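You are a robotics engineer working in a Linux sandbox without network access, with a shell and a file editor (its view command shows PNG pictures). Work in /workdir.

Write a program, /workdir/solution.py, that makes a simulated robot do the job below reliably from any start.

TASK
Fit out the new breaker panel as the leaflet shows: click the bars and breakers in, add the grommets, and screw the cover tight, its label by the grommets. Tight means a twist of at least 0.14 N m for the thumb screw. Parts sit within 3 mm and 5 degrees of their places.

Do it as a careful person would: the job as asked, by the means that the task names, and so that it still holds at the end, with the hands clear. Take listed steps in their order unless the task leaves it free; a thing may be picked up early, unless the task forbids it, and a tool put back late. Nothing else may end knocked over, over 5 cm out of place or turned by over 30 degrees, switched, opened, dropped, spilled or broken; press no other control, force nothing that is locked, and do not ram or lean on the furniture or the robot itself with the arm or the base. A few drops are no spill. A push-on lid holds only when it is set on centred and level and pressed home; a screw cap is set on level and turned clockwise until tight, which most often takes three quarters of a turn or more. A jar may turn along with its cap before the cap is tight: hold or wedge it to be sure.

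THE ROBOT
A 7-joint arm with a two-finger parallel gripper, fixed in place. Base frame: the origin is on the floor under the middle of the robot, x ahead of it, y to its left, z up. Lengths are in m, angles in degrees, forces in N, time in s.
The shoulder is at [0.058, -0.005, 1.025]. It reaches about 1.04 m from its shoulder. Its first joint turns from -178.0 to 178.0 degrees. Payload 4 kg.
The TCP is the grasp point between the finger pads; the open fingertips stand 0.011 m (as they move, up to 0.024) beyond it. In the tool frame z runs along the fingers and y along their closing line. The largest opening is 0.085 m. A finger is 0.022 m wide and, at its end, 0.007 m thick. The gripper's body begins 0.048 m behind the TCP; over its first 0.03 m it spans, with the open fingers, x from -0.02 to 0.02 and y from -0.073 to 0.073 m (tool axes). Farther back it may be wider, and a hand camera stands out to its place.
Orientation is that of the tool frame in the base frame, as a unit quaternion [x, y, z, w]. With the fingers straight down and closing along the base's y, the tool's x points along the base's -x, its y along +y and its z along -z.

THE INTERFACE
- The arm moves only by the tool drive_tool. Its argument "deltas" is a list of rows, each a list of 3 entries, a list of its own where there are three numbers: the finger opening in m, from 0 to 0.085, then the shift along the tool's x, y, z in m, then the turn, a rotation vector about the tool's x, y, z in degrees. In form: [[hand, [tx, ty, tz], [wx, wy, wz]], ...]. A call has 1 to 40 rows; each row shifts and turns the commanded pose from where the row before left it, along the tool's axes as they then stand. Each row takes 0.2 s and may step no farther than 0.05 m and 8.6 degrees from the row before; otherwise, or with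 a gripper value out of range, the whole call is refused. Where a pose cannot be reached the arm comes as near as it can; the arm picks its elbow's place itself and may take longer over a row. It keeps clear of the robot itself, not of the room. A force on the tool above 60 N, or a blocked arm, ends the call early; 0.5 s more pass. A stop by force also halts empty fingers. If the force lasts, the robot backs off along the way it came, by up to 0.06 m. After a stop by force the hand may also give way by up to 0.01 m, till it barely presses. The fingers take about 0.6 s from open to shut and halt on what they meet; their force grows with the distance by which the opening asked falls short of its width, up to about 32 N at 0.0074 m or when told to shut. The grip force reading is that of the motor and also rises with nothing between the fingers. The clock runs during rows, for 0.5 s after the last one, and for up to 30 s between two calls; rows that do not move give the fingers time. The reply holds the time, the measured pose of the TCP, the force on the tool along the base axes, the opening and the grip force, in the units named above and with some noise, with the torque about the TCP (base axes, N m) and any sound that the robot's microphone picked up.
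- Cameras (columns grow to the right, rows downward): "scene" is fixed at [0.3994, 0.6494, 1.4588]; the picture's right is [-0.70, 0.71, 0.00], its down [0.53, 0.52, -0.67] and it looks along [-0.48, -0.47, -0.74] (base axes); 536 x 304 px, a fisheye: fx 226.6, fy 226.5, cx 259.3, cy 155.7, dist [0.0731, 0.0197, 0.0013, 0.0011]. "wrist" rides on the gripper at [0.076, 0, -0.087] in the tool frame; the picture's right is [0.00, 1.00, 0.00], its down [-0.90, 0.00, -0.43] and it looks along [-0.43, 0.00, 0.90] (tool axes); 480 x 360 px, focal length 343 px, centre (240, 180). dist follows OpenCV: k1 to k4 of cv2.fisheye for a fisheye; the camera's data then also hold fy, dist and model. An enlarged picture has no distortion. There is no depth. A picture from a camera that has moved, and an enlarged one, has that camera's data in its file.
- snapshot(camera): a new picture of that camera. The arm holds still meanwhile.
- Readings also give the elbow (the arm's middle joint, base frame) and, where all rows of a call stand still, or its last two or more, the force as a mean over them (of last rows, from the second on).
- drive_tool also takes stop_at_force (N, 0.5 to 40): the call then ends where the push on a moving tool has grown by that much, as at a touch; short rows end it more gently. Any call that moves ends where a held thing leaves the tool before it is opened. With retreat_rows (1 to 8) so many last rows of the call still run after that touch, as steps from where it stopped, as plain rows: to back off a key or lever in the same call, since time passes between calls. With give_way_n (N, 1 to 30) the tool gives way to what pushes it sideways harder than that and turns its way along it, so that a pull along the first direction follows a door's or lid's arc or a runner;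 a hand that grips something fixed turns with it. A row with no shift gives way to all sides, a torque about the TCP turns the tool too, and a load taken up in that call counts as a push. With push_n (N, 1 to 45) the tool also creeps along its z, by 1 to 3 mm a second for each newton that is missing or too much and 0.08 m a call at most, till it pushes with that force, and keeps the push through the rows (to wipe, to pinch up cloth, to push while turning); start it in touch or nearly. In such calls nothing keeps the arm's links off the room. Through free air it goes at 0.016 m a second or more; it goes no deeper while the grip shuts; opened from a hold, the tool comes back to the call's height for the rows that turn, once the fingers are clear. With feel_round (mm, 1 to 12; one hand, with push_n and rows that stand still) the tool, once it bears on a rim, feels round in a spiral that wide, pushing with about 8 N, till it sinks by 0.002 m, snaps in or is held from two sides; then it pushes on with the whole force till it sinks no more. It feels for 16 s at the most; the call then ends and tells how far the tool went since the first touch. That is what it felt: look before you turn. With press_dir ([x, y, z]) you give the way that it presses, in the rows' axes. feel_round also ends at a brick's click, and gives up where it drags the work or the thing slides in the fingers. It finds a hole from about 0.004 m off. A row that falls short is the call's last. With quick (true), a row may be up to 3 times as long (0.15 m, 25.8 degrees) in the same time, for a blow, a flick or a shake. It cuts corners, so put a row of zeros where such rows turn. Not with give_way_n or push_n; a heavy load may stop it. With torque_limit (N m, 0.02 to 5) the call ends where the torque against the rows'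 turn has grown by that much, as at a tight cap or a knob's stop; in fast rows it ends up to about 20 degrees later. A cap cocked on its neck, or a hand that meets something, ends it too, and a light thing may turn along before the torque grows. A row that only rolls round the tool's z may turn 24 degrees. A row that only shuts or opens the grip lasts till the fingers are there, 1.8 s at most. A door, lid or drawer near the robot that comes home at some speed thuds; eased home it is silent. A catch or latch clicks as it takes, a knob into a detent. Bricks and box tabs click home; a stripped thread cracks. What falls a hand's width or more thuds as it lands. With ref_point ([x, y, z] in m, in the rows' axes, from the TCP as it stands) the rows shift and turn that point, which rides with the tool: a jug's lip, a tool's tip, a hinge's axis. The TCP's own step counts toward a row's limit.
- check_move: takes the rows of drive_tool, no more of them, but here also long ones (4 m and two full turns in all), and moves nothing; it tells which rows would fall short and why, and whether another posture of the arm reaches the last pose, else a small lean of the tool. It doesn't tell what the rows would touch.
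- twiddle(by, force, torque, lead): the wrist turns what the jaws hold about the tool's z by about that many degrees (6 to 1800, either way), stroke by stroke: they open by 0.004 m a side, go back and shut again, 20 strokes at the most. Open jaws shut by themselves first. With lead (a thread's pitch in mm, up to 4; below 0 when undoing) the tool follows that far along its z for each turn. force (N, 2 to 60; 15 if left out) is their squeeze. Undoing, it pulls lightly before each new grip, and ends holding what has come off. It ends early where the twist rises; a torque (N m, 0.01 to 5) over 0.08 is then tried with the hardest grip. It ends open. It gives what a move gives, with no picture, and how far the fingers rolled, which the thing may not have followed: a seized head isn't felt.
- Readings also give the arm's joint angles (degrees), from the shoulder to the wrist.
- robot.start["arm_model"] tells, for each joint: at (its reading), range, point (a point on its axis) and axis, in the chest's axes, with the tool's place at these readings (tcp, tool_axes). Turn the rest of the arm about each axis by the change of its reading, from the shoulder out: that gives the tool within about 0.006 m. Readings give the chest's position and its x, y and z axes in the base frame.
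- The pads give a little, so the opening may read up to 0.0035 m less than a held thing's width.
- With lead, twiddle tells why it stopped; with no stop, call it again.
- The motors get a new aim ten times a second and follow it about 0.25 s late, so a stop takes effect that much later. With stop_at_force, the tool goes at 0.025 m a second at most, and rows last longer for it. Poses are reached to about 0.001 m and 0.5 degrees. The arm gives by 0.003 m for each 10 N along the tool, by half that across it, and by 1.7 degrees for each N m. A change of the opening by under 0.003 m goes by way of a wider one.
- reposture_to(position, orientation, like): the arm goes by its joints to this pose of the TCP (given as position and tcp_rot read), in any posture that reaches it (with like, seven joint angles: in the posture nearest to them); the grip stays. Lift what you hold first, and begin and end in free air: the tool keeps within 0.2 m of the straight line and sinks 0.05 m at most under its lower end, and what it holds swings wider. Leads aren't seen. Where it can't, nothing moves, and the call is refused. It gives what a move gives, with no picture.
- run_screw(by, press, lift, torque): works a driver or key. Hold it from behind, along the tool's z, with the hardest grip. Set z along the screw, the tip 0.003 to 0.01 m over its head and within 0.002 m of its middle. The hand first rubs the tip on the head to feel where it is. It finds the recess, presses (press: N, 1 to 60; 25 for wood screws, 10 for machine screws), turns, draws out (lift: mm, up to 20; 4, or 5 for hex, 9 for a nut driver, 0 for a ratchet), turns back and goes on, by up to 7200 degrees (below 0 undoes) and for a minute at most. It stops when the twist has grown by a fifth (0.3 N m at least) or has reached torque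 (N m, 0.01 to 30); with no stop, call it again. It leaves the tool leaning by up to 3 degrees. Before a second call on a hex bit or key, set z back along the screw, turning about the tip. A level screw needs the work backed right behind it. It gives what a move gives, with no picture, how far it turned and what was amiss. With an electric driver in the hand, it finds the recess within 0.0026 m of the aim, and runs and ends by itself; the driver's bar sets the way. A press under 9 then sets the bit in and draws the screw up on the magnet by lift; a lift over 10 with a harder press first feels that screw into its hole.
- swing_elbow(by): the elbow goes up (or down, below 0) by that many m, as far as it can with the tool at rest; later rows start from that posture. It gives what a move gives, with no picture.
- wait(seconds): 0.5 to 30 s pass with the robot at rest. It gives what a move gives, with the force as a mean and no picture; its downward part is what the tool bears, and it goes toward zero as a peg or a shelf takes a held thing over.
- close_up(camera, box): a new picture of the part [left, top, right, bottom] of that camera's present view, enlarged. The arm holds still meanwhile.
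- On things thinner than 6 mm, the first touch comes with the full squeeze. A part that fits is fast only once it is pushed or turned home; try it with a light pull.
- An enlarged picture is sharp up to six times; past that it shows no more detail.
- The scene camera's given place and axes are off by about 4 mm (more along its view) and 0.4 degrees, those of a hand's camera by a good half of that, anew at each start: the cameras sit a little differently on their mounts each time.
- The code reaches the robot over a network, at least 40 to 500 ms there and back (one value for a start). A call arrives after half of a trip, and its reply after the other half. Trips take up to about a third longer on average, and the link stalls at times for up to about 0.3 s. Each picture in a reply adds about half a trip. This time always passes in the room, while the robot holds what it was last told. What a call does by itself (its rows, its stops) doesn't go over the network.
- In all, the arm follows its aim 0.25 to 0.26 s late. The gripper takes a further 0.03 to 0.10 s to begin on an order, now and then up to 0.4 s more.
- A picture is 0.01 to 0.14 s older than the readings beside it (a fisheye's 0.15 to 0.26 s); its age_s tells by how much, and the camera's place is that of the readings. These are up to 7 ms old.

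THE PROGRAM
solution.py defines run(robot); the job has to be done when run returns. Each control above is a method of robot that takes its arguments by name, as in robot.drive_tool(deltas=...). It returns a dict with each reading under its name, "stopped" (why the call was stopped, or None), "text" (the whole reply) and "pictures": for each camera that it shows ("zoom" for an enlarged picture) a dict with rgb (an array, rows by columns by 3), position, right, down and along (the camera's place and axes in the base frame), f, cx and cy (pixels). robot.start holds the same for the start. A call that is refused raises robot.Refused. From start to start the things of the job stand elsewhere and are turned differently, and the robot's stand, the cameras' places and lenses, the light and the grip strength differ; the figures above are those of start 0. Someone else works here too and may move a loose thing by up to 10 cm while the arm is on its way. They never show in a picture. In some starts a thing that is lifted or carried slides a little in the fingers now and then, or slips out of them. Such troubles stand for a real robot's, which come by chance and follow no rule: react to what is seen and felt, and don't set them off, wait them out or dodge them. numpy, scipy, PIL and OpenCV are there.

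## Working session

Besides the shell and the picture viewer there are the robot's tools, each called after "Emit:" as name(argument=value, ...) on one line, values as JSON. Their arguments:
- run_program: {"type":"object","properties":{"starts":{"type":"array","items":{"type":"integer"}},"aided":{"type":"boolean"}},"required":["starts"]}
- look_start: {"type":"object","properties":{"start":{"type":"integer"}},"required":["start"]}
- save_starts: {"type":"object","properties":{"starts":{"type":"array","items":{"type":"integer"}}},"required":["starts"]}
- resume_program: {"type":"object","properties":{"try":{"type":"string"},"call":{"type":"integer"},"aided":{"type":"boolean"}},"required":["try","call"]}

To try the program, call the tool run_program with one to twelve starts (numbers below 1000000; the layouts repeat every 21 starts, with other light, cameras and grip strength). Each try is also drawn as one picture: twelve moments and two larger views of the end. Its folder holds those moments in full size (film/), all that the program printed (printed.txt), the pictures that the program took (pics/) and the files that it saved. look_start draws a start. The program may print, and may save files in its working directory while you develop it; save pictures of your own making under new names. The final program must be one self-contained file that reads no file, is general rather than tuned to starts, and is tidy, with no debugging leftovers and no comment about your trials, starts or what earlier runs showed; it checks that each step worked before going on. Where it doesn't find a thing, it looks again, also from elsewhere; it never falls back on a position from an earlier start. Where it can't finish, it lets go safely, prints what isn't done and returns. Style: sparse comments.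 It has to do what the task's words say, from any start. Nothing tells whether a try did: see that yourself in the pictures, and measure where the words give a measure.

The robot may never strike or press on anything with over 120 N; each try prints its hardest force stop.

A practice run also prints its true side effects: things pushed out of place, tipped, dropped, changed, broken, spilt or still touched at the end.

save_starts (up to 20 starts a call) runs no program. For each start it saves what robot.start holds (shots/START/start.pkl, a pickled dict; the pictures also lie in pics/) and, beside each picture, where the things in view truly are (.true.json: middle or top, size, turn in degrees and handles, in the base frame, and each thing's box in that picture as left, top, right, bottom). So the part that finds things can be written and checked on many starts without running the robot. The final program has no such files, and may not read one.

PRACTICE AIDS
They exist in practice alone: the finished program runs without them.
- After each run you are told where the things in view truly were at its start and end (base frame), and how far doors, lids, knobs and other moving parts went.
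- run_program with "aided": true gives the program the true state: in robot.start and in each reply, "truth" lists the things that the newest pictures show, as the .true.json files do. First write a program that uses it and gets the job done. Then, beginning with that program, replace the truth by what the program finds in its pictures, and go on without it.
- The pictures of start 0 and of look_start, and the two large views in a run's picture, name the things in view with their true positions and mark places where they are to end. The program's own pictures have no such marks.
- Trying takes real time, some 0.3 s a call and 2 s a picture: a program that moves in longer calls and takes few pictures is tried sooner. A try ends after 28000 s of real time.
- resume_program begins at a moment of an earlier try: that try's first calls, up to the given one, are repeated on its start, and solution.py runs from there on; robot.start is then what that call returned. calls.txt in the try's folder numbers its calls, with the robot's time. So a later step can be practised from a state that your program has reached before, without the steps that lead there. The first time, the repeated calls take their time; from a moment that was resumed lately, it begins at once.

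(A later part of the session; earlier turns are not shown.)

```bash
cd /workdir && grep "stock\|calib\|panel fit" runs/042_start234/log.txt | grep -i "leaf\|calib\|panel\|True" | cut -c1-170 | head -40; grep "stock leaf" runs/027_start234/log.txt | cut -c1-170; sed -n 1,13p src/e_scene.py; for r in runs/02[567]_* runs/042_*; do echo -n "$(grep 'stock leaflet' $r/log.txt | head -1 | cut -d' ' -f6- | cut -c1-90)"; echo " ${r#runs/}"; done
```

```text
4 7/1 panel fit 0.862
14 28/2 calibrated 0.871 [0.540 -0.450 0.741] -90.1 [-1.5 2.0 2.2] [-0.139 0.064 -0.012] [-0.016 -0.024 -0.109]
28 48/5  stock leaflet [143.9 114.7 -2.5] 0.555 0.756 0.352 0.44 1.02 -13.2 False
28 48/5  stock leaflet [125.7 124.5 -7.4] 0.461 0.757 0.306 0.338 1.08 -29.4 False
28 48/5  stock leaflet [161.3 174.2 -15.2] 0.362 0.655 0.0562 0.158 1.01 -30 False
28 48/5  stock leaflet [192.1 301.4 -6.5] 0.477 0.439 0.0552 0.123 0.524 -30 False
28 48/5  stock leaflet [124.2 216.8 -15.9] 0.36 0.561 0.0862 0.121 0.942 -30 False
28 48/7  stock cover [385.9 -108.7 10.9] 0.933 0.976 0.765 1.79 2.36 -30 True
28 48/9  stock screw strip [95.2 -205.1 -0.4] 0.892 0.64 0.732 2.04 3.35 -30 True
28 48/10  stock double breaker [-384.9 -203.5 -0.4] 0.809 0.745 0.494 0.317 0.579 -30 True
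28 48/13  stock red breaker [-211.9 173.0 -0.4] 0.82 0.715 0.487 1.74 3.06 -30 True
28 48/13  stock red breaker [-334.3 -37.3 -0.4] 0.858 0.694 0.523 0.882 1.58 -30 True
28 48/13  stock red breaker [-497.2 22.6 -0.4] 0.817 0.533 0.608 0.533 1.1 -30 True
28 48/16  stock blue breaker [-217.3 -27.2 -0.4] 0.827 0.707 0.541 1.34 2.47 -20 True
28 48/16  stock blue breaker [-286.4 -99.0 -0.4] 0.888 0.778 0.552 1.16 1.88 -27.7 True
28 48/16  stock blue breaker [-392.4 107.3 -0.4] 0.848 0.693 0.498 0.755 1.34 -30 True
28 48/18  stock yellow breaker [-281.1 79.5 -0.4] 0.828 0.702 0.544 1.79 3.25 -30 True
28 48/18  stock yellow breaker [-436.0 -91.1 -0.4] 0.854 0.63 0.601 0.635 1.17 -30 True
28 48/20  stock main breaker [-258.1 -196.4 -0.4] 0.847 0.693 0.515 0.419 0.734 -21.3 True
28 48/23  stock ground bar [-154.5 -114.0 -0.4] 0.739 0.853 0.48 1.61 3.42 -12.1 True
28 48/25  stock neutral bar [-118.7 -211.1 -0.4] 0.756 0.897 0.523 0.923 1.73 -30 True
28 48/28  stock grommet [16.0 -133.7 -0.4] 0.88 0.557 0.507 2.64 4.69 -23.5 True
28 48/28  stock grommet [-3.6 -197.8 -0.4] 0.787 0.524 0.365 1.51 3.27 -2.43 True
28 48/30  stock thumb screw [72.2 -166.9 0.1] 0.755 0.81 0.378 1.12 1.36 -11.3 True
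28 48/30  stock thumb screw [165.0 -205.4 1.3] 0.807 0.744 0.51 0.752 0.83 -4.19 True
28 48/30  stock thumb screw [72.7 -205.5 1.7] 0.812 0.855 0.488 0.605 0.638 -4.58 True
28 48/32  stock cover rest [315.2 67.7 -0.4] 0.809 0.275 0.645 1.15 2.53 -30 True
32 82/33  stock leaflet [160.9 180.5 -19.5] 0.371 0.895 -0.077 0.0866 0.25 -30 False
32 82/33  stock leaflet [191.0 199.0 -6.1] 0.385 0.867 0.308 0.086 0.231 -30 False
32 82/34  stock thumb screw [181.0 134.8 -0.1] 0.597 0.645 0.284 0.213 0.375 -30 True
32 82/34  stock cover rest [206.9 121.1 -0.4] 0.612 0.096 0.354 0.291 1.26 0.918 True
36 87/35  stock leaflet [165.9 205.5 -10.6] 0.6 0.888 0.0484 0.124 0.216 -30 False
36 87/35  stock leaflet [149.7 121.6 -3.4] 0.523 0.86 0.129 0.11 0.192 12.9 False
36 87/35  stock leaflet [190.7 140.5 -2.9] 0.321 0.86 0.106 0.0771 0.183 1.81 False
36 87/35  stock leaflet [54.5 236.4 5.6] 0.283 0.83 -0.00379 0.0447 0.192 -30 False
40 92/37  stock leaflet [168.6 129.0 1.3] 0.421 0.824 0.154 0.101 0.26 6.09 False
40 92/37  stock leaflet [206.8 164.8 2.0] 0.357 0.907 0.116 0.0956 0.245 -25 False
40 92/37  stock leaflet [203.6 211.2 13.5] 0.356 0.795 0.143 0.0744 0.25 -30 False
44 96/38  stock leaflet [175.3 146.6 7.2] 0.466 0.847 0.0718 0.103 0.226 -5.65 False
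44 96/38  stock leaflet [146.7 168.5 0.9] 0.414 0.904 0.0892 0.0983 0.231 -30 False
28 49/7  stock leaflet [131.3 125.2 -9.7] 0.44 0.737 0.257 0.312 1.07 -29.4 False
28 49/7  stock leaflet [151.5 178.9 -5.2] 0.43 0.683 0.192 0.255 1.02 -30 False
28 49/7  stock leaflet [118.1 125.9 4.2] 0.392 0.64 0.137 0.245 1 -22.1 False
28 49/7  stock leaflet [189.9 214.0 -14.0] 0.371 0.563 -0.0194 0.115 0.764 -30 False
32 83/39  stock leaflet [168.7 178.9 -9.7] 0.413 0.882 0.248 0.111 0.24 -30 False
32 83/39  stock leaflet [170.4 142.1 27.7] 0.419 0.614 0.151 0.0775 0.216 -30 False
32 83/39  stock leaflet [212.0 138.7 29.0] 0.48 0.532 0.251 0.0772 0.25 -30 False
36 89/41  stock leaflet [215.7 186.7 -6.1] 0.313 0.887 0.284 0.0799 0.26 -30 False
36 89/41  stock leaflet [182.6 217.6 62.6] 0.389 0.528 -0.016 0.0364 0.221 -30 False
40 96/44  stock leaflet [137.2 168.2 3.3] 0.415 0.9 0.166 0.0996 0.231 -30 False
40 96/44  stock leaflet [118.6 153.2 4.1] 0.422 0.816 0.0839 0.0927 0.245 -5.14 False
40 96/44  stock leaflet [134.3 204.2 83.2] 0.346 0.707 -0.0812 0.0241 0.212 -30 False
44 102/46  stock leaflet [229.4 110.4 16.7] 0.607 0.765 0.449 0.134 0.226 7.03 False
44 102/46  stock leaflet [217.8 198.5 -7.9] 0.401 0.863 0.364 0.0933 0.25 -30 False
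44 102/46  stock leaflet [89.6 226.3 2.9] 0.425 0.767 0.12 0.0848 0.26 -30 False
48 108/49  stock leaflet [148.8 145.5 -1.3] 0.389 0.856 0.196 0.09 0.197 -6.78 False
48 108/49  stock leaflet [156.7 153.5 52.2] 0.389 0.716 0.0943 0.0683 0.231 -30 False
48 108/49  stock leaflet [88.1 292.0 0.2] 0.349 0.81 -0.00523 0.0468 0.183 -30 False
54 118/53  stock leaflet [137.5 123.5 -11.7] 0.531 0.788 0.316 0.229 0.534 13.9 False
54 118/53  stock leaflet [136.1 106.1 6.6] 0.487 0.756 0.266 0.205 0.51 7.01 False
54 118/53  stock leaflet [120.4 171.8 -12.8] 0.423 0.698 0.141 0.138 0.615 -30 False
54 118/53  stock leaflet [98.6 217.9 -28.2] 0.346 0.67 0.134 0.0622 0.591 -30 False
58 130/58  stock leaflet [187.9 106.2 32.1] 0.612 0.432 0.443 0.11 0.264 -8.63 False
58 130/58  stock leaflet [181.1 133.6 2.1] 0.447 0.84 0.0716 0.0996 0.183 -0.734 False
58 130/58  stock leaflet [144.8 166.9 0.9] 0.355 0.887 0.16 0.0847 0.255 -30 False
58 130/58  stock leaflet [132.9 257.6 7.3] 0.407 0.814 -0.00911 0.0699 0.178 -30 False
62 136/60  stock leaflet [161.2 146.0 13.3] 0.475 0.597 0.0906 0.0875 0.236 3.05 False
62 136/60  stock leaflet [59.4 212.7 5.8] 0.269 0.816 0.0528 0.0494 0.192 -30 False
66 141/62  stock leaflet [174.5 148.6 -1.6] 0.443 0.842 0.156 0.102 0.255 -19.5 False
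66 141/62  stock leaflet [40.5 234.7 2.8] 0.344 0.809 -0.0603 0.0602 0.202 -30 False
66 141/62  stock leaflet [155.5 229.8 3.1] 0.328 0.824 0.0696 0.0601 0.207 -30 False
70 146/64  stock leaflet [103.6 140.2 3.1] 0.588 0.615 0.42 0.21 0.361 -15.3 True
70 146/64  stock leaflet [109.4 161.6 13.5] 0.528 0.582 0.166 0.176 0.356 -0.74 0
70 146/64  stock leaflet [132.5 287.5 12.7] 0.326 0.371 0.0284 0.0505 0.332 -30 0
# ---------------------------------------------------------------- looking round

TABLE_HEIGHT = 0.74
STOCK = ((LEAFLET, 1), (COVER, 1), (STRIP, 1), (DOUBLE, 1), (RED_20, 3), (BLUE_15, 3), (YELLOW_GF, 2), (MAIN, 1),
         (GROUND_BAR, 1), (NEUTRAL_BAR, 1), (GROMMET, 3), (SCREW, 4), (REST, 2))
FIXTURES = (LEAFLET, STRIP, REST)
UNSEEN_PARTS = Solids.of([(-650, 650, -275, 400, 0, 90)])
UNSEEN_LEAFLET = Solids.of([(-330, 380, 105, 400, 0, 130), (-330, 380, 170, 400, 0, 270)])
RISES = np.r_[0:120:7, 135, 160, 190, 240, 300] * MM
TOUR = ((-380, 100, 420), (-380, -120, 420), (-100, -170, 360), (150, -170, 360), (430, -100, 450), (430, 50, 450))
WIDE_TOUR = tuple((x, y, 340) for y, xs in ((-170, range(-520, 521, 208)), (20, range(520, -521, -208)), (230, (-520, -320, 480)))
                  for x in xs)

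[-92.0 183.5 6.2] 0.98 0.687 0.862 1.15 1.39 -30 True 025_start200
[-8.1 146.7 6.3] 0.981 0.731 0.858 1.07 1.18 -30 True 025_start201
[11.8 171.8 6.3] 0.979 0.73 0.882 1.06 1.26 -30 True 025_start202
[-39.7 168.9 6.2] 0.981 0.485 0.855 0.99 1.3 -30 True 025_start203
[64.8 128.3 6.0] 0.967 0.76 0.895 1.06 1.23 -30 True 025_start204
[3.3 168.8 6.3] 0.985 0.691 0.883 1.1 1.38 -30 True 025_start205
[22.2 150.4 4.3] 0.624 0.749 0.523 0.599 1.11 -30 True 025_start206
[-41.4 181.0 5.9] 0.972 0.626 0.843 1.1 1.39 -30 True 025_start207
[30.8 189.8 5.8] 0.982 0.625 0.889 1.05 1.35 -30 True 025_start208
[3.2 177.4 6.0] 0.968 0.648 0.849 1.16 1.5 -30 True 025_start209
[-33.5 176.4 6.2] 0.972 0.605 0.851 1.08 1.38 -30 True 025_start210
[81.5 189.1 6.0] 0.99 0.523 0.867 0.918 1.2 -30 True 025_start211
[59.3 139.6 6.4] 0.985 0.757 0.751 1.03 1.19 -30 True 026_start212
[141.2 108.0 6.6] 0.855 0.728 0.75 0.671 0.88 -4.38 True 026_start213
[35.4 186.5 6.0] 0.981 0.632 0.891 1.05 1.35 -30 True 026_start214
[-24.1 186.5 6.0] 0.978 0.647 0.851 1.09 1.38 -30 True 026_start215
[-10.9 156.3 6.2] 0.982 0.724 0.858 1.04 1.23 -30 True 026_start216
[70.0 177.7 6.3] 0.983 0.652 0.866 0.918 1.12 -30 True 026_start217
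[29.1 132.4 6.5] 0.988 0.713 0.856 1.05 1.22 -30 True 026_start218
[-11.5 175.2 6.0] 0.985 0.709 0.865 1 1.22 -30 True 026_start219
[-17.7 192.7 6.5] 0.99 0.627 0.913 0.96 1.17 -30 True 026_start220
[-92.1 183.7 6.0] 0.995 0.526 0.873 0.953 1.24 -30 True 026_start221
[11.8 172.1 5.8] 0.98 0.693 0.873 1.02 1.26 -30 True 026_start223
[-39.9 168.9 6.6] 0.96 0.66 0.87 1.04 1.31 -30 True 026_start224
[-8.1 146.8 6.1] 0.987 0.735 0.87 1.08 1.22 -30 True 027_start222
[64.9 128.2 6.3] 0.978 0.754 0.889 1.05 1.23 -30 True 027_start225
[3.1 168.7 6.1] 0.986 0.721 0.87 1.1 1.39 -30 True 027_start226
[21.7 146.7 6.6] 0.971 0.749 0.849 0.982 1.13 -30 True 027_start227
[-41.2 180.8 6.1] 0.978 0.653 0.872 1.12 1.39 -30 True 027_start228
[31.0 189.6 6.0] 0.986 0.557 0.897 1.01 1.35 -30 True 027_start229
[3.1 177.1 6.0] 0.977 0.687 0.854 1.17 1.48 -30 True 027_start230
[-33.1 176.3 6.1] 0.985 0.695 0.875 1.1 1.35 -30 True 027_start231
[81.7 188.7 6.3] 0.983 0.568 0.88 0.935 1.23 -30 True 027_start232
[59.4 139.6 6.3] 0.991 0.72 0.777 1.02 1.19 -30 True 027_start233
[131.3 125.2 -9.7] 0.44 0.737 0.257 0.312 1.07 -29.4 False 027_start234
[34.9 186.6 6.2] 0.974 0.634 0.883 1.04 1.33 -30 True 027_start235
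[12.0 171.8 6.2] 0.981 0.724 0.882 1.03 1.24 -30 True 042_start202
[70.0 177.8 6.1] 0.985 0.711 0.872 0.957 1.16 -30 True 042_start217
[-17.7 192.7 6.5] 0.991 0.645 0.91 0.974 1.17 -30 True 042_start220
[-92.1 183.7 6.0] 0.996 0.559 0.866 0.983 1.26 -30 True 042_start221
[30.9 189.7 6.0] 0.973 0.555 0.905 1 1.36 -30 True 042_start229
[59.4 139.6 6.4] 0.99 0.733 0.789 1.02 1.18 -30 True 042_start233
[143.9 114.7 -2.5] 0.555 0.756 0.352 0.44 1.02 -13.2 False 042_start234
[21.7 146.9 5.8] 0.974 0.761 0.867 0.999 1.13 -30 True 042_start248
[-41.2 180.7 6.3] 0.978 0.665 0.855 1.07 1.33 -30 True 042_start249
[31.1 189.9 5.9] 0.988 0.646 0.898 1.12 1.41 -30 True 042_start250
[-33.5 181.8 1.7] 0.777 0.669 0.649 0.821 1.36 -30 True 042_start273
[81.9 188.4 6.3] 0.978 0.587 0.877 0.835 1.06 -30 True 042_start274
```

```bash
cd /workdir; ls; ls src dev | head -150; wc -l src/*; grep -n "def " src/e_scene.py
```

```text
dev
my
pics
runs
shots
solution.py
src
start0
dev:
ba.py
build.sh
c1.py
c2.py
c3.py
e1.py
e2.py
e3.py
e4.py
e5.py
e6.py
ends.py
final.py
fw.py
hn.py
hook.py
lg.sh
lib0.py
lib1.py
mont.py
sub.py
t1.py
t10.py
t100.py
t11.py
t12.py
t13.py
t14.py
t15.py
t16.py
t17.py
t18.py
t19.py
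t2.py
t20.py
t21.py
t22.py
t23.py
t24.py
t25.py
t26.py
t27.py
t28.py
t29.py
t3.py
t30.py
t31.py
t32.py
t33.py
t34.py
t35.py
t36.py
t37.py
t38.py
t39.py
t4.py
t40.py
t41.py
t42.py
t43.py
t44.py
t45.py
t46.py
t47.py
t48.py
t49.py
t5.py
t50.py
t51.py
t52.py
t53.py
t54.py
t55.py
t56.py
t57.py
t58.py
t59.py
t6.py
t60.py
t61.py
t62.py
t63.py
t64.py
t65.py
t66.py
t67.py
t68.py
t69.py
t7.py
t70.py
t71.py
t72.py
t73.py
t74.py
t75.py
t76.py
t77.py
t78.py
t79.py
t8.py
t80.py
t81.py
t82.py
t9.py
t90.py
t91.py
t92.py
t93.py
t94.py
t95.py
t96.py
t97.py
t98.py
t99.py
undef.py
vis.py
x1.py
x10.py
x11.py
x12.py
x2.py
x3.py
x4.py
x5.py
x6.py
x7.py
x8.py
x9.py

src:
a_geometry.py
b_shapes.py
c_vision.py
d_arm.py
e_scene.py
f_grips.py
g_job.py
   210 src/a_geometry.py
   195 src/b_shapes.py
   379 src/c_vision.py
   159 src/d_arm.py
   443 src/e_scene.py
   364 src/f_grips.py
   561 src/g_job.py
  2311 total
30:    def __init__(self, shape):
35:    def middle(self):
38:    def lose(self):
46:    def __init__(self, evidence, pose, slack, reaches):
67:    def __init__(self, robot):
72:    def known(self, *without):
75:    def solids(self, *without):
81:    def scenery(self, *without):
85:    def on_panel(self, x, y, z=0):
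88:    def from_edge(self, points):
93:    def passable(self, route, body, world, margin):
104:    def arch(self, stops, body, world, margin, spread):
127:    def way(self, end, body, world, margin=0.015, start=None, laden=False, over=()):
135:        def length(stops):
149:    def travel(self, end, settle=2):
163:    def viewpoints(self, target, distance, leans, others=()):
180:    def look_at(self, target, distance, leans=(15, 30), others=()):
187:    def unfold(self):
197:    def overview(self, heading):
200:    def fit_panel(self, views):
213:    def find_panel(self):
230:    def calibrate(self, first):
249:    def evidence(self, shape, views, *without):
254:    def levels(self):
258:    def settled(self, shape, pose):
262:    def slack(self, shape, pose):
267:    def sight(self, evidence, pose, twins=()):
277:    def take_stock(self, views):
298:    def intrusion(self, shape, pose, *without):
303:    def lost(self):
306:    def clear_up(self, doubts):
311:    def survey(self):
323:    def any_turns(self, shape, flat):
325:        def turns(n):
332:    def polish(self, evidence, seen):
340:    def hunt(self, thing, views, centre, radius):
344:        def within(points):
347:        def on_cover(points):
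350:        def best_of(found):
354:        def sightings(poses):
369:    def look_twice(self, target, distance, others=()):
373:    def follow_fixture(self, thing, views):
387:    def review(self, views, centre, radius, *without):
400:    def pin_down(self, thing, rough):
418:    def seek(self, thing):
434:    def measure(self, thing):
```

```bash
cd /workdir; cat src/e_scene.py
```

```text
# ---------------------------------------------------------------- looking round

TABLE_HEIGHT = 0.74
STOCK = ((LEAFLET, 1), (COVER, 1), (STRIP, 1), (DOUBLE, 1), (RED_20, 3), (BLUE_15, 3), (YELLOW_GF, 2), (MAIN, 1),
         (GROUND_BAR, 1), (NEUTRAL_BAR, 1), (GROMMET, 3), (SCREW, 4), (REST, 2))
FIXTURES = (LEAFLET, STRIP, REST)
UNSEEN_PARTS = Solids.of([(-650, 650, -275, 400, 0, 90)])
UNSEEN_LEAFLET = Solids.of([(-330, 380, 105, 400, 0, 130), (-330, 380, 170, 400, 0, 270)])
RISES = np.r_[0:120:7, 135, 160, 190, 240, 300] * MM
TOUR = ((-380, 100, 420), (-380, -120, 420), (-100, -170, 360), (150, -170, 360), (430, -100, 450), (430, 50, 450))
WIDE_TOUR = tuple((x, y, 340) for y, xs in ((-170, range(-520, 521, 208)), (20, range(520, -521, -208)), (230, (-520, -320, 480)))
                  for x in xs)


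class Failure(Exception):
    """The job cannot go on."""


class Mishap(Exception):
    """A step went wrong, and another try may mend it."""


class Blocked(Mishap):
    """There is no clear way."""


class Thing:
    """pose is None while it is lost; last is where to look first."""

    def __init__(self, shape):
        self.shape, self.pose, self.last, self.views = shape, None, None, []
        self.placed = self.fast = False

    @property
    def middle(self):
        return self.pose.of(self.shape.middle)

    def lose(self):
        if self.pose is not None and not self.fast:
            self.last, self.pose, self.placed, self.views = self.middle, None, False, []


class Sighting:
    """A pose fitted to pictures, and how well they bear it out."""

    def __init__(self, evidence, pose, slack, reaches):
        shape = evidence.shape
        self.pose, fits = align(shape, pose, evidence.views, slack, reaches)
        poses = Pose.stack([self.pose])
        colour, area, edge, length = evidence.terms(poses)[:4, 0]
        self.fit, self.colour, self.edge = fits.mean(), colour / (area + 1e-9), edge / (length + 1e-9)
        self.lead = min([(colour - rival.terms(poses)[0, 0]) / (area + 1e-9) for rival in evidence.rivals], default=1)
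        self.mistaken = self.lead < -0.02
        self.merit = np.sum(fits - 0.4) / len(shape.edges) + 0.5 * colour / shape.skin[:, 6].sum()
        if slack is FREE:
            # The smaller a thing, the likelier it fits some tilted pose by chance.
            self.merit /= 1 + 0.003 / shape.radius
        self.share = len(fits) / len(shape.edges)
        coloured = self.colour > (-0.3 if shape in FIXTURES and self.edge > 0.6 else 0.05)
        self.likely = self.fit > 0.45 and self.colour > 0 and self.share > 0.1 and not self.mistaken
        self.sound = self.fit > 0.58 and self.edge > 0.28 and self.share > 0.2 and coloured and not self.mistaken


class Scout:
    """Knows where things are, and moves the hand among them."""

    def __init__(self, robot):
        self.arm, self.random = Arm(robot), np.random.default_rng(1)
        self.panel, self.table, self.surveyed = None, TABLE_HEIGHT, False
        self.things = [Thing(shape) for shape, count in STOCK for _ in range(count)]

    def known(self, *without):
        return [thing for thing in self.things if thing.pose is not None and thing not in without]

    def solids(self, *without):
        if self.panel is None:
            return Solids.of([(-2000, 2000, -2000, 2000, 0, self.table / MM + 150)])
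        fixed = [PANEL.solids, BENCH] + [UNSEEN_PARTS] * (not self.surveyed) + [UNSEEN_LEAFLET] * (self.things[0].pose is None)
        return Solids.join([Solids.join(fixed).at(self.panel)] + [t.shape.solids.at(t.pose) for t in self.known(*without)])

    def scenery(self, *without):
        return Solids.join([PANEL.looks.at(self.panel), BENCH.at(self.panel)]
                           + [t.shape.looks.at(t.pose) for t in self.known(*without)])

    def on_panel(self, x, y, z=0):
        return self.panel.of(np.array([x, y, z]) * MM)

    def from_edge(self, points):
        """How far points are inside the bench's outline."""
        top = BENCH[:1].at(self.panel)
        return (top.half[0] - np.abs((points - top.centre[0]) @ top.R[0]))[..., :2].min(-1)

    def passable(self, route, body, world, margin):
        """Whether the route is in reach and keeps the margin; straight over its ends, their own room will do."""
        strain = self.arm.strain(route)
        if strain.max() > max(1, strain[0] + 0.05):
            return False
        gap = gaps(body, route, world, margin + MM).min(1)
        sweep = np.linalg.norm(np.diff(route.of(body.centre)[..., :2], axis=0), axis=-1).min(1)
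        gone = np.r_[0, np.cumsum(sweep + 0.0004 * angle_of(transposed(route.R[:-1]) @ route.R[1:]))]
        wanted = np.minimum(margin, np.minimum(gap[0] + 0.4 * gone, gap[-1] + 0.4 * (gone[-1] - gone)))
        return bool(np.all(gap >= wanted - 3e-4))

    def arch(self, stops, body, world, margin, spread):
        """A way along the stops, lifted no higher than it takes to clear the world."""
        arm = self.arm
        legs = [arm.route([b], a, 0.02, 8)[1:] for a, b in zip(stops, stops[1:])]
        base, corners = Pose.join([Pose.stack(stops[:1])] + legs), np.cumsum([len(leg) for leg in legs])
        spans, z = arm.posture(base)[1], base.p[:, 2].copy()
        waiting, needs = np.arange(len(base)), np.full(len(base), -np.inf)
        for rise in RISES:
            clear = gaps(body, arm.drawn_in(base[waiting].raised(rise), spans[waiting]), world, margin + MM).min(1) > margin
            needs[waiting[clear]] = z[waiting[clear]] + rise if rise else -np.inf
            waiting = waiting[~clear]
            if not len(waiting):
                break
        else:
            return None
        z, bends = np.maximum(z, maximum_filter1d(needs, spread)), [0]
        while bends[-1] < len(z) - 1:
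            slopes = (z[bends[-1] + 1:] - z[bends[-1]]) / np.arange(1, len(z) - bends[-1])
            bends.append(bends[-1] + 1 + np.nonzero(slopes > slopes.max() - 1e-6)[0][-1])
        index = np.union1d(bends, corners)
        lifted = arm.drawn_in(base[index].moved(np.outer(np.interp(index, bends, z[bends]) - base.p[index, 2], UP)), spans[index])
        return [lifted[i] for i in range(len(index)) if i or z[0] > base.p[0, 2]] + stops[-1:] * int(z[-1] > base.p[-1, 2])

    def way(self, end, body, world, margin=0.015, start=None, laden=False, over=()):
        """The stops of a short and clear way, best over one of the given spots; or None. A load is lifted free first."""
        arm, start = self.arm, start or self.arm.aim
        half, plans = arm.line(start, end, 2)[1], [[start, end], [start, start.backed(0.05), end.backed(0.05), end]]
        for radius, turns in itertools.product((0.66, 0.56, 0.46), ([half.R], [plumb(half.R)], [plumb(start.R), plumb(end.R)])):
            hub = np.r_[arm.shoulder[:2] + unit((half.p - arm.shoulder)[:2]) * radius, half.p[2]]
            plans.append([start] + [Pose(hub, R) for R in turns] + [end])

        def length(stops):
            poses = Pose.stack(stops)
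            overboard = max(0.05 - self.from_edge(poses.p[1:]).min(), 0) if laden else 0
            return np.linalg.norm(np.diff(poses.p, axis=0), axis=1).sum() + 0.01 * len(stops) + 10 * overboard

        if not laden and self.passable(arm.route([end], start, 0.01, 4), body, world, margin):
            return [end]
        plans = [[start, Pose(np.r_[spot[:2], half.p[2]], half.R), end] for spot in over] + sorted(plans, key=length)
        for plan, spread in itertools.product(plans, (3, 11)):
            stops = self.arch(plan, body, world, margin + 0.004, spread)
            if stops and self.passable(arm.route(stops, start, 0.01, 4), body, world, margin):
                return stops
        return None

    def travel(self, end, settle=2):
        """Takes the empty hand to a pose."""
        arm = self.arm
        for _ in range(3):
            stops = self.way(end, hand_shape(max(arm.opening, arm.width)), self.solids())
            if stops is None:
                return False
            if arm.move(*stops, settle=settle):
                return True
            log('travel stopped', arm.stopped)
            if arm.stopped != 'fell short':
                arm.move(arm.aim.backed(0.02).raised(0.01))
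        return False

    def viewpoints(self, target, distance, leans, others=()):
        """Clear poses that look at the target, the handiest and most unlike the other views first."""
        arm = self.arm
        poses = Pose.stack([arm.viewpoint(target, distance, heading, lean, roll) for lean in leans
                            for heading in range(0, 360, 30) for roll in range(0, 360 if lean else 1, 45)])
        strain, world = arm.strain(poses), self.solids()
        room = gaps(hand_shape(arm.opening), poses, world, 0.04).min(1)
        keep = (strain < 0.7) & (room > 0.016)
        poses, cost = poses[keep], (strain + 20 * (0.04 - room))[keep]
        eyes = (poses * arm.lens).p
        cost += np.linalg.norm(poses.p - arm.aim.p, axis=1) + angle_of(poses.R @ arm.aim.R.T) / 150
        cost += np.abs(arm.posture(poses)[0][:, 6] - arm.joints[6]) / 400
        for view in others:
            cost += 1.5 * np.maximum(1 - between(eyes - target, view.pose.p - target) / 45, 0)
        cost += [3 * (world.distances(np.linspace(target + UP * 0.012, eye, 12)[2:]).min() < 0.002) for eye in eyes]
        return [poses[i] for i in np.argsort(cost)]

    def look_at(self, target, distance, leans=(15, 30), others=()):
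        for extra in (0, 0.07, 0.15):
            for pose in self.viewpoints(target, distance + extra, leans + (40, 50) * (extra > 0), others)[:4]:
                if self.travel(pose):
                    return self.arm.picture()
        return self.arm.picture()

    def unfold(self):
        """Brings the arm into the elbow-up posture that the plans assume."""
        arm = self.arm
        heading = np.degrees(np.arctan2(*(arm.pose.p - arm.shoulder)[1::-1]))
        pose = self.overview(np.clip(heading, -35, 15))
        if abs(arm.joints[2]) > 8 and abs(arm.joints[0] - heading) > 90 or not arm.move(pose):
            arm.reposture(pose)
        if abs(arm.joints[2]) > 8:
            arm.reposture(pose)

    def overview(self, heading):
        return self.arm.viewpoint(np.r_[about(2, heading)[:2, 0] * 0.66, self.table], 0.52, heading, 12)

    def fit_panel(self, views):
        for view in views:
            view.expect(Solids.of([(-3000, 3000, -3000, 3000, 0, self.table / MM, WOOD)]))
        found = Evidence(PANEL, views, self.random).search(
            lambda n: about(2, self.random.uniform(0, 360, n)), Floor(self.table), lambda p: p[:, 0] > 0.1, 5000)
        slack = (0.01, 0.01, 0.003, 0.005, 0.005, 0.1)
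        fits = [align(PANEL, pose, views, slack, (8, 5, 3, 2, 1.5, 1)) for pose in found[:3]]
        if not fits:
            return None, 0
        best = max(fits, key=lambda fit: fit[1].mean())[0]
        fits += [align(PANEL, best * Pose([x * PITCH * MM, 0, 0]), views, slack, (4, 3, 2, 1)) for x in (-1, -0.5, 0.5, 1)]
        return max(((pose, fit.mean()) for pose, fit in fits), key=lambda fit: fit[1])

    def find_panel(self):
        arm = self.arm
        self.unfold()
        here = np.degrees(np.arctan2(*arm.pose.p[1::-1]))
        for heading in sorted((-35, 15), key=lambda h: abs(h - here)) + [-10, -60, 40, -85, 65]:
            self.travel(self.overview(heading))
            view = arm.picture()
            pose, fit = self.fit_panel([view])
            log('panel fit', fit)
            if fit > 0.6 and view.shows(pose.of(PANEL.corners)).mean() > 0.7:
                self.panel, arm.tone = pose, view.tone
                views = self.calibrate(view)
                if views:
                    return views
                self.panel, self.table, arm.mount, arm.bias = None, TABLE_HEIGHT, Pose(), EYE
        raise Failure("the panel's box was not found")

    def calibrate(self, first):
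        """Measures the box and the camera's seat on the hand together, from unlike views."""
        arm, views = self.arm, [first]
        for _ in range(5):
            poses = self.viewpoints(self.on_panel(0, 0, 40), 0.31, (10, 25, 38), views)
            unlike = [min(angle_of(pose.R @ view.tool.R.T) for view in views) for pose in poses]
            for i in sorted(range(len(poses)), key=lambda i: i / len(poses) - min(unlike[i], 80) / 60)[:6]:
                if self.travel(poses[i], settle=3):
                    views.append(arm.picture())
                    break
        slack = (0.01, 0.01, 0.003, 0.002, 0.002, 0.1)
        for reaches in ((10, 7, 5, 4, 3, 3), (3, 2, 1.5, 1, 0.7, 0.5, 0.5)):
            pose, fit = align(PANEL, self.panel, views, slack, reaches, calibrate=True)
            self.panel = Pose(pose.p, about(2, pose.yaw))
        self.table, arm.tone = self.panel.p[2] - 0.0004, np.median([view.tone for view in views], 0)
        log('calibrated', fit.mean(), self.panel.p, self.panel.yaw, arm.mount.p * 1000, turn_vector(arm.mount.R), turn_vector(arm.bias))
        arm.aim = arm.pose
        return views if fit.mean() > 0.72 else None

    def evidence(self, shape, views, *without):
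        world, loose = self.scenery(*without), {thing.shape for thing in self.things if not thing.fast}
        rivals = [other for kind in KINDS if shape in kind for other in kind if other is not shape and other in loose]
        return Evidence(shape, [view.expect(world, self.panel) for view in views], self.random, rivals)

    def levels(self):
        """The heights on which things can lie flat: the bench's, and the cover's once it is on."""
        return np.array([self.table] + [t.pose.p[2] + 0.003 for t in self.things if t.shape is COVER and t.placed])

    def settled(self, shape, pose):
        level = min(self.levels(), key=lambda level: abs(pose.of(shape.corners)[:, 2].min() - level))
        return shape.levelled(pose, level) or pose

    def slack(self, shape, pose):
        if shape in (COVER, LEAFLET) or np.abs(pose.of(shape.corners)[:, 2].min() - self.levels()).min() > 1e-4:
            return FREE
        return (0.01, 0.01, 0.003) + FLAT[3:] if shape is SCREW and pose.R[2, 2] > 0.99 else FLAT

    def sight(self, evidence, pose, twins=()):
        """The best fit of the shape near the pose, or near one of its twins."""
        shape, slack = evidence.shape, self.slack(evidence.shape, pose)
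        found = [Sighting(evidence, pose, slack, (12, 8, 5, 4) * (shape in (COVER, LEAFLET)) + (3, 2, 1.5, 1, 0.7))]
        for twin in [found[0].pose * twin for twin in twins]:
            if slack is not FREE:
                twin = shape.resting(*twin.of(shape.middle)[:2], self.table, twin.R)
            found.append(Sighting(evidence, twin, slack, (2, 1.5, 1, 0.7)))
        return max(found, key=lambda sighting: sighting.merit)

    def take_stock(self, views):
        """Looks in the pictures for all that is not found yet, standing as it is set out; gives the doubtful spots."""
        doubts = []
        for shape, _ in STOCK:
            wanted = [thing for thing in self.things if thing.shape is shape and thing.pose is None]
            if not wanted:
                continue
            evidence, spread = self.evidence(shape, views), 6 if shape in FIXTURES else 180
            poses = evidence.search(lambda n: about(2, self.panel.yaw + self.random.uniform(-spread, spread, n)) @ shape.rests[0],
                                    Floor(self.table + 0.012 * (shape is COVER)), lambda p: self.from_edge(p) > -0.03,
                                    1500 * len(wanted) + 1000, 3 * len(wanted) + 2)
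            found = [self.sight(evidence, pose, [twin for twin in shape.twins if twin.R[2, 2] > 0.9]) for pose in poses]
            for seen in sorted(found, key=lambda seen: -seen.merit):
                log(' stock', shape.name, self.panel.inverse().of(seen.pose.p) / MM, seen.fit, seen.colour, seen.edge, seen.merit, seen.share, self.intrusion(shape, seen.pose) / MM, len(wanted) and seen.sound and seen.merit > 0.2 and self.intrusion(shape, seen.pose) < 0.004)
                if wanted and seen.merit > 0.1 and self.intrusion(shape, seen.pose) < 0.004:
                    if seen.sound and seen.merit > 0.2:
                        wanted.pop(0).pose = seen.pose
                    elif seen.fit > 0.45 and seen.colour > 0.1 and not seen.mistaken and shape not in FIXTURES:
                        doubts.append((shape, seen.pose.of(shape.middle)))
        return doubts

    def intrusion(self, shape, pose, *without):
        """How deep the shape would stand in the box or in a known thing; screws stand in the strip and in the corners."""
        others = [PANEL.solids.at(self.panel)] + [thing.shape.solids.at(thing.pose) for thing in self.known(*without)]
        return -gaps(shape.solids[:1] if shape is SCREW else shape.solids, Pose.stack([pose]), Solids.join(others)).min()

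    def lost(self):
        return [thing for thing in self.things if thing.pose is None and thing.shape not in FIXTURES]

    def clear_up(self, doubts):
        for shape, spot in doubts[:5]:
            if any(thing.shape is shape for thing in self.lost()):
                self.take_stock(self.look_twice(spot, 0.2 + shape.radius))

    def survey(self):
        views = self.find_panel()
        views += [self.look_at(self.on_panel(x, y), distance * MM) for x, y, distance in TOUR]
        views.append(self.look_at(self.on_panel(0, 200, 150), 0.42, (40, 50)))
        self.clear_up(self.take_stock(views))
        for first in range(0, len(WIDE_TOUR), 3):
            if self.lost():
                more = [self.look_at(self.on_panel(x, y), distance * MM, (10, 20))
                        for x, y, distance in WIDE_TOUR[first:first + 3]]
                self.clear_up(self.take_stock(views[:6] + more))
        self.surveyed = True

    def any_turns(self, shape, flat):
        """A source of random turns; many are square to the box, as things in it often lie."""
        def turns(n):
            random = self.random
            yaws = self.panel.yaw + 90 * random.integers(4, size=n) + random.normal(size=n) * random.choice((6, 60, 60), n)
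            R = about(2, yaws) @ shape.rests[random.integers(len(shape.rests), size=n)]
            return R if flat else turn(random.normal(size=(n, 3)) * random.choice((8, 30, 60), (n, 1)) * [1, 1, 0]) @ R
        return turns

    def polish(self, evidence, seen):
        """Jolts a sighting or turns it over and fits it anew, to get out of a nearly right pose."""
        shape, random = evidence.shape, self.random
        for flip in ([shape.turned(Pose(), R) for R in [EYE] + HALF_TURNS[2:]] + shape.twins) * 5:
            jolted = shape.turned(seen.pose * flip, turn(random.normal(size=3) * 8)).moved(random.normal(size=3) * 0.003)
            seen = max(seen, Sighting(evidence, jolted, FREE, (6, 4, 3, 2, 1.5, 1, 0.7)), key=lambda seen: seen.merit)
        return self.sight(evidence, self.settled(shape, seen.pose))

    def hunt(self, thing, views, centre, radius):
        """Sightings of a thing that may lie in any way, on the bench or on other things; the best first."""
        shape, evidence = thing.shape, self.evidence(thing.shape, views, thing)

        def within(points):
            return np.linalg.norm((points - centre)[:, :2], axis=1) < radius

        def on_cover(points):
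            return within(points) & (np.abs(self.panel.inverse().of(points)[:, :2]) < (0.18, 0.115)).all(1)

        def best_of(found):
            found = [seen for seen in found if not seen.mistaken and self.intrusion(shape, seen.pose, thing) < 0.012]
            return sorted(found, key=lambda seen: -seen.merit)

        def sightings(poses):
            return [self.sight(evidence, self.settled(shape, pose), shape.twins) for pose in poses]

        heaps, found = Floor(self.table, self.solids(thing), centre), []
        for level, area in zip(self.levels(), (within, on_cover)):
            found += sightings(evidence.search(self.any_turns(shape, True), Floor(level), area, 12000, 8)[:3])
        for key in [shape.key] + [shape.solids.colour[0]] * 2:
            found += sightings(evidence.search(self.any_turns(shape, False), heaps, within, 30000, 10, True, key)[:5])
            found = best_of(found)
            found = best_of([self.polish(evidence, seen) for seen in found[:1]] + found)
            if found and found[0].sound and found[0].fit > 0.7:
                break
        log(*[f'\n    hunt {shape.name} {fmt(self.panel.inverse().of(seen.pose.of(shape.middle)) / MM)} {fmt(seen.pose.R[2])} {fmt(np.array([seen.fit, seen.colour, seen.edge, seen.merit, seen.share]) * 100)} {fmt(self.intrusion(shape, seen.pose, thing) / MM)}' for seen in found[:4]])
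        return found

    def look_twice(self, target, distance, others=()):
        first = self.look_at(target, distance, (15, 25), others)
        return [first, self.look_at(target, distance, (15, 25), [*others, first])]

    def follow_fixture(self, thing, views):
        """Fits a fixture anew where it may have been pushed."""
        evidence, was = self.evidence(thing.shape, views, thing), thing.pose
        best = Sighting(evidence, was, FLAT, (3, 2, 1.5, 1))
        log(' fixture', thing.shape.name, best.share, best.fit, best.colour, best.edge, best.merit)
        if best.share > 0.2 and not best.sound:
            floor = Floor(was.of(thing.shape.corners)[:, 2].min())
            for pose in evidence.search(lambda n: about(2, self.random.uniform(-20, 20, n)) @ was.R, floor,
                                        lambda p: np.linalg.norm(p - was.p, axis=1) < thing.shape.radius + 0.15, 6000):
                seen = Sighting(evidence, pose, FLAT, (12, 8, 5, 4, 3, 2, 1.5, 1))
                log('   new', (seen.pose.p - was.p) @ self.panel.R / MM, seen.share, seen.fit, seen.colour, seen.edge, seen.merit, seen.sound)
                if seen.sound and seen.merit > best.merit + 0.03 and np.linalg.norm(seen.pose.p - was.p) < 0.12:
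                    thing.pose, best = seen.pose, seen

    def review(self, views, centre, radius, *without):
        """Gives up the places of parts near the centre that the pictures no longer bear out."""
        for thing in self.known(*without):
            if thing.shape in FIXTURES:
                if len(views) > 1 and thing.shape.solids.at(thing.pose).distances(centre[None]).min() < radius / 2:
                    self.follow_fixture(thing, views)
            elif not thing.fast and np.linalg.norm(thing.middle - centre) < radius \
                    and any(view.shows(thing.middle, 25) for view in views):
                seen = Sighting(self.evidence(thing.shape, views, thing), thing.pose, FLAT, (3, 2, 1.5, 1))
                log(' review', thing.shape.name, len(views), seen.share, seen.fit, seen.colour, seen.edge, (seen.pose.p - thing.pose.p) / MM)
                if seen.share > 0.2 * len(views) and (seen.fit < 0.42 and seen.edge < 0.2 or seen.lead < -0.2):
                    thing.lose()

    def pin_down(self, thing, rough):
        """Looks at a rough sighting from ever more sides, till the pictures bear it out or belie it."""
        shape, views = thing.shape, []
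        for _ in range(3):
            thing.pose = rough.pose
            views += self.look_twice(thing.middle, 0.17 + shape.radius, views)
            found = self.hunt(thing, views, thing.middle, 0.05 + shape.radius)
            found.append(self.sight(self.evidence(shape, views, thing), rough.pose, shape.twins))
            rough = max(found, key=lambda seen: seen.merit)
            keep(self, 'found' if rough.sound else 'rough', views[-1], shape, rough.pose)
            if rough.sound and rough.merit > 0.05 * len(views):
                thing.pose, thing.views = rough.pose, views
                return True
            if not rough.likely:
                break
        thing.pose = None
        return False

    def seek(self, thing):
        """Finds a lost thing: first round where it was, then all over the bench. A lost cover may hide other things."""
        self.arm.grip(0.085)
        spots, seen = [np.r_[thing.last[:2], self.table + 0.03]] * 3 if thing.last is not None else [], []
        for i, spot in enumerate(spots + [self.on_panel(x, y, 30) for x, y, _ in WIDE_TOUR]):
            views = self.look_twice(spot, 0.3 + thing.shape.radius, seen if i < len(spots) else ())
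            seen = seen * (i < len(spots)) + views
            if thing.shape is not COVER:
                self.review(views, spot, 0.25)
            for rough in [rough for rough in self.hunt(thing, seen, spot, 0.2) if rough.likely][:1]:
                if self.pin_down(thing, rough):
                    if thing.shape is COVER:
                        self.review(views, spot, 0.25, thing)
                    return
        raise Failure(f'a {thing.shape.name} is nowhere to be found')

    def measure(self, thing):
        """Measures a thing from two sides."""
        views = self.look_twice(thing.middle, 0.2 + thing.shape.radius)
        seen = self.sight(self.evidence(thing.shape, views, thing), thing.pose)
        log(' measure', thing.shape.name, seen.fit, seen.colour, seen.edge, (seen.pose.p - thing.pose.p) @ self.panel.R / MM, turn_vector(seen.pose.R @ thing.pose.R.T) @ self.panel.R)
        keep(self, 'measure', views[-1], thing.shape, seen.pose)
        if not seen.sound:
            thing.lose()
            raise Mishap(f'the {thing.shape.name} is not where it was')
        thing.pose, thing.views = seen.pose, views
```

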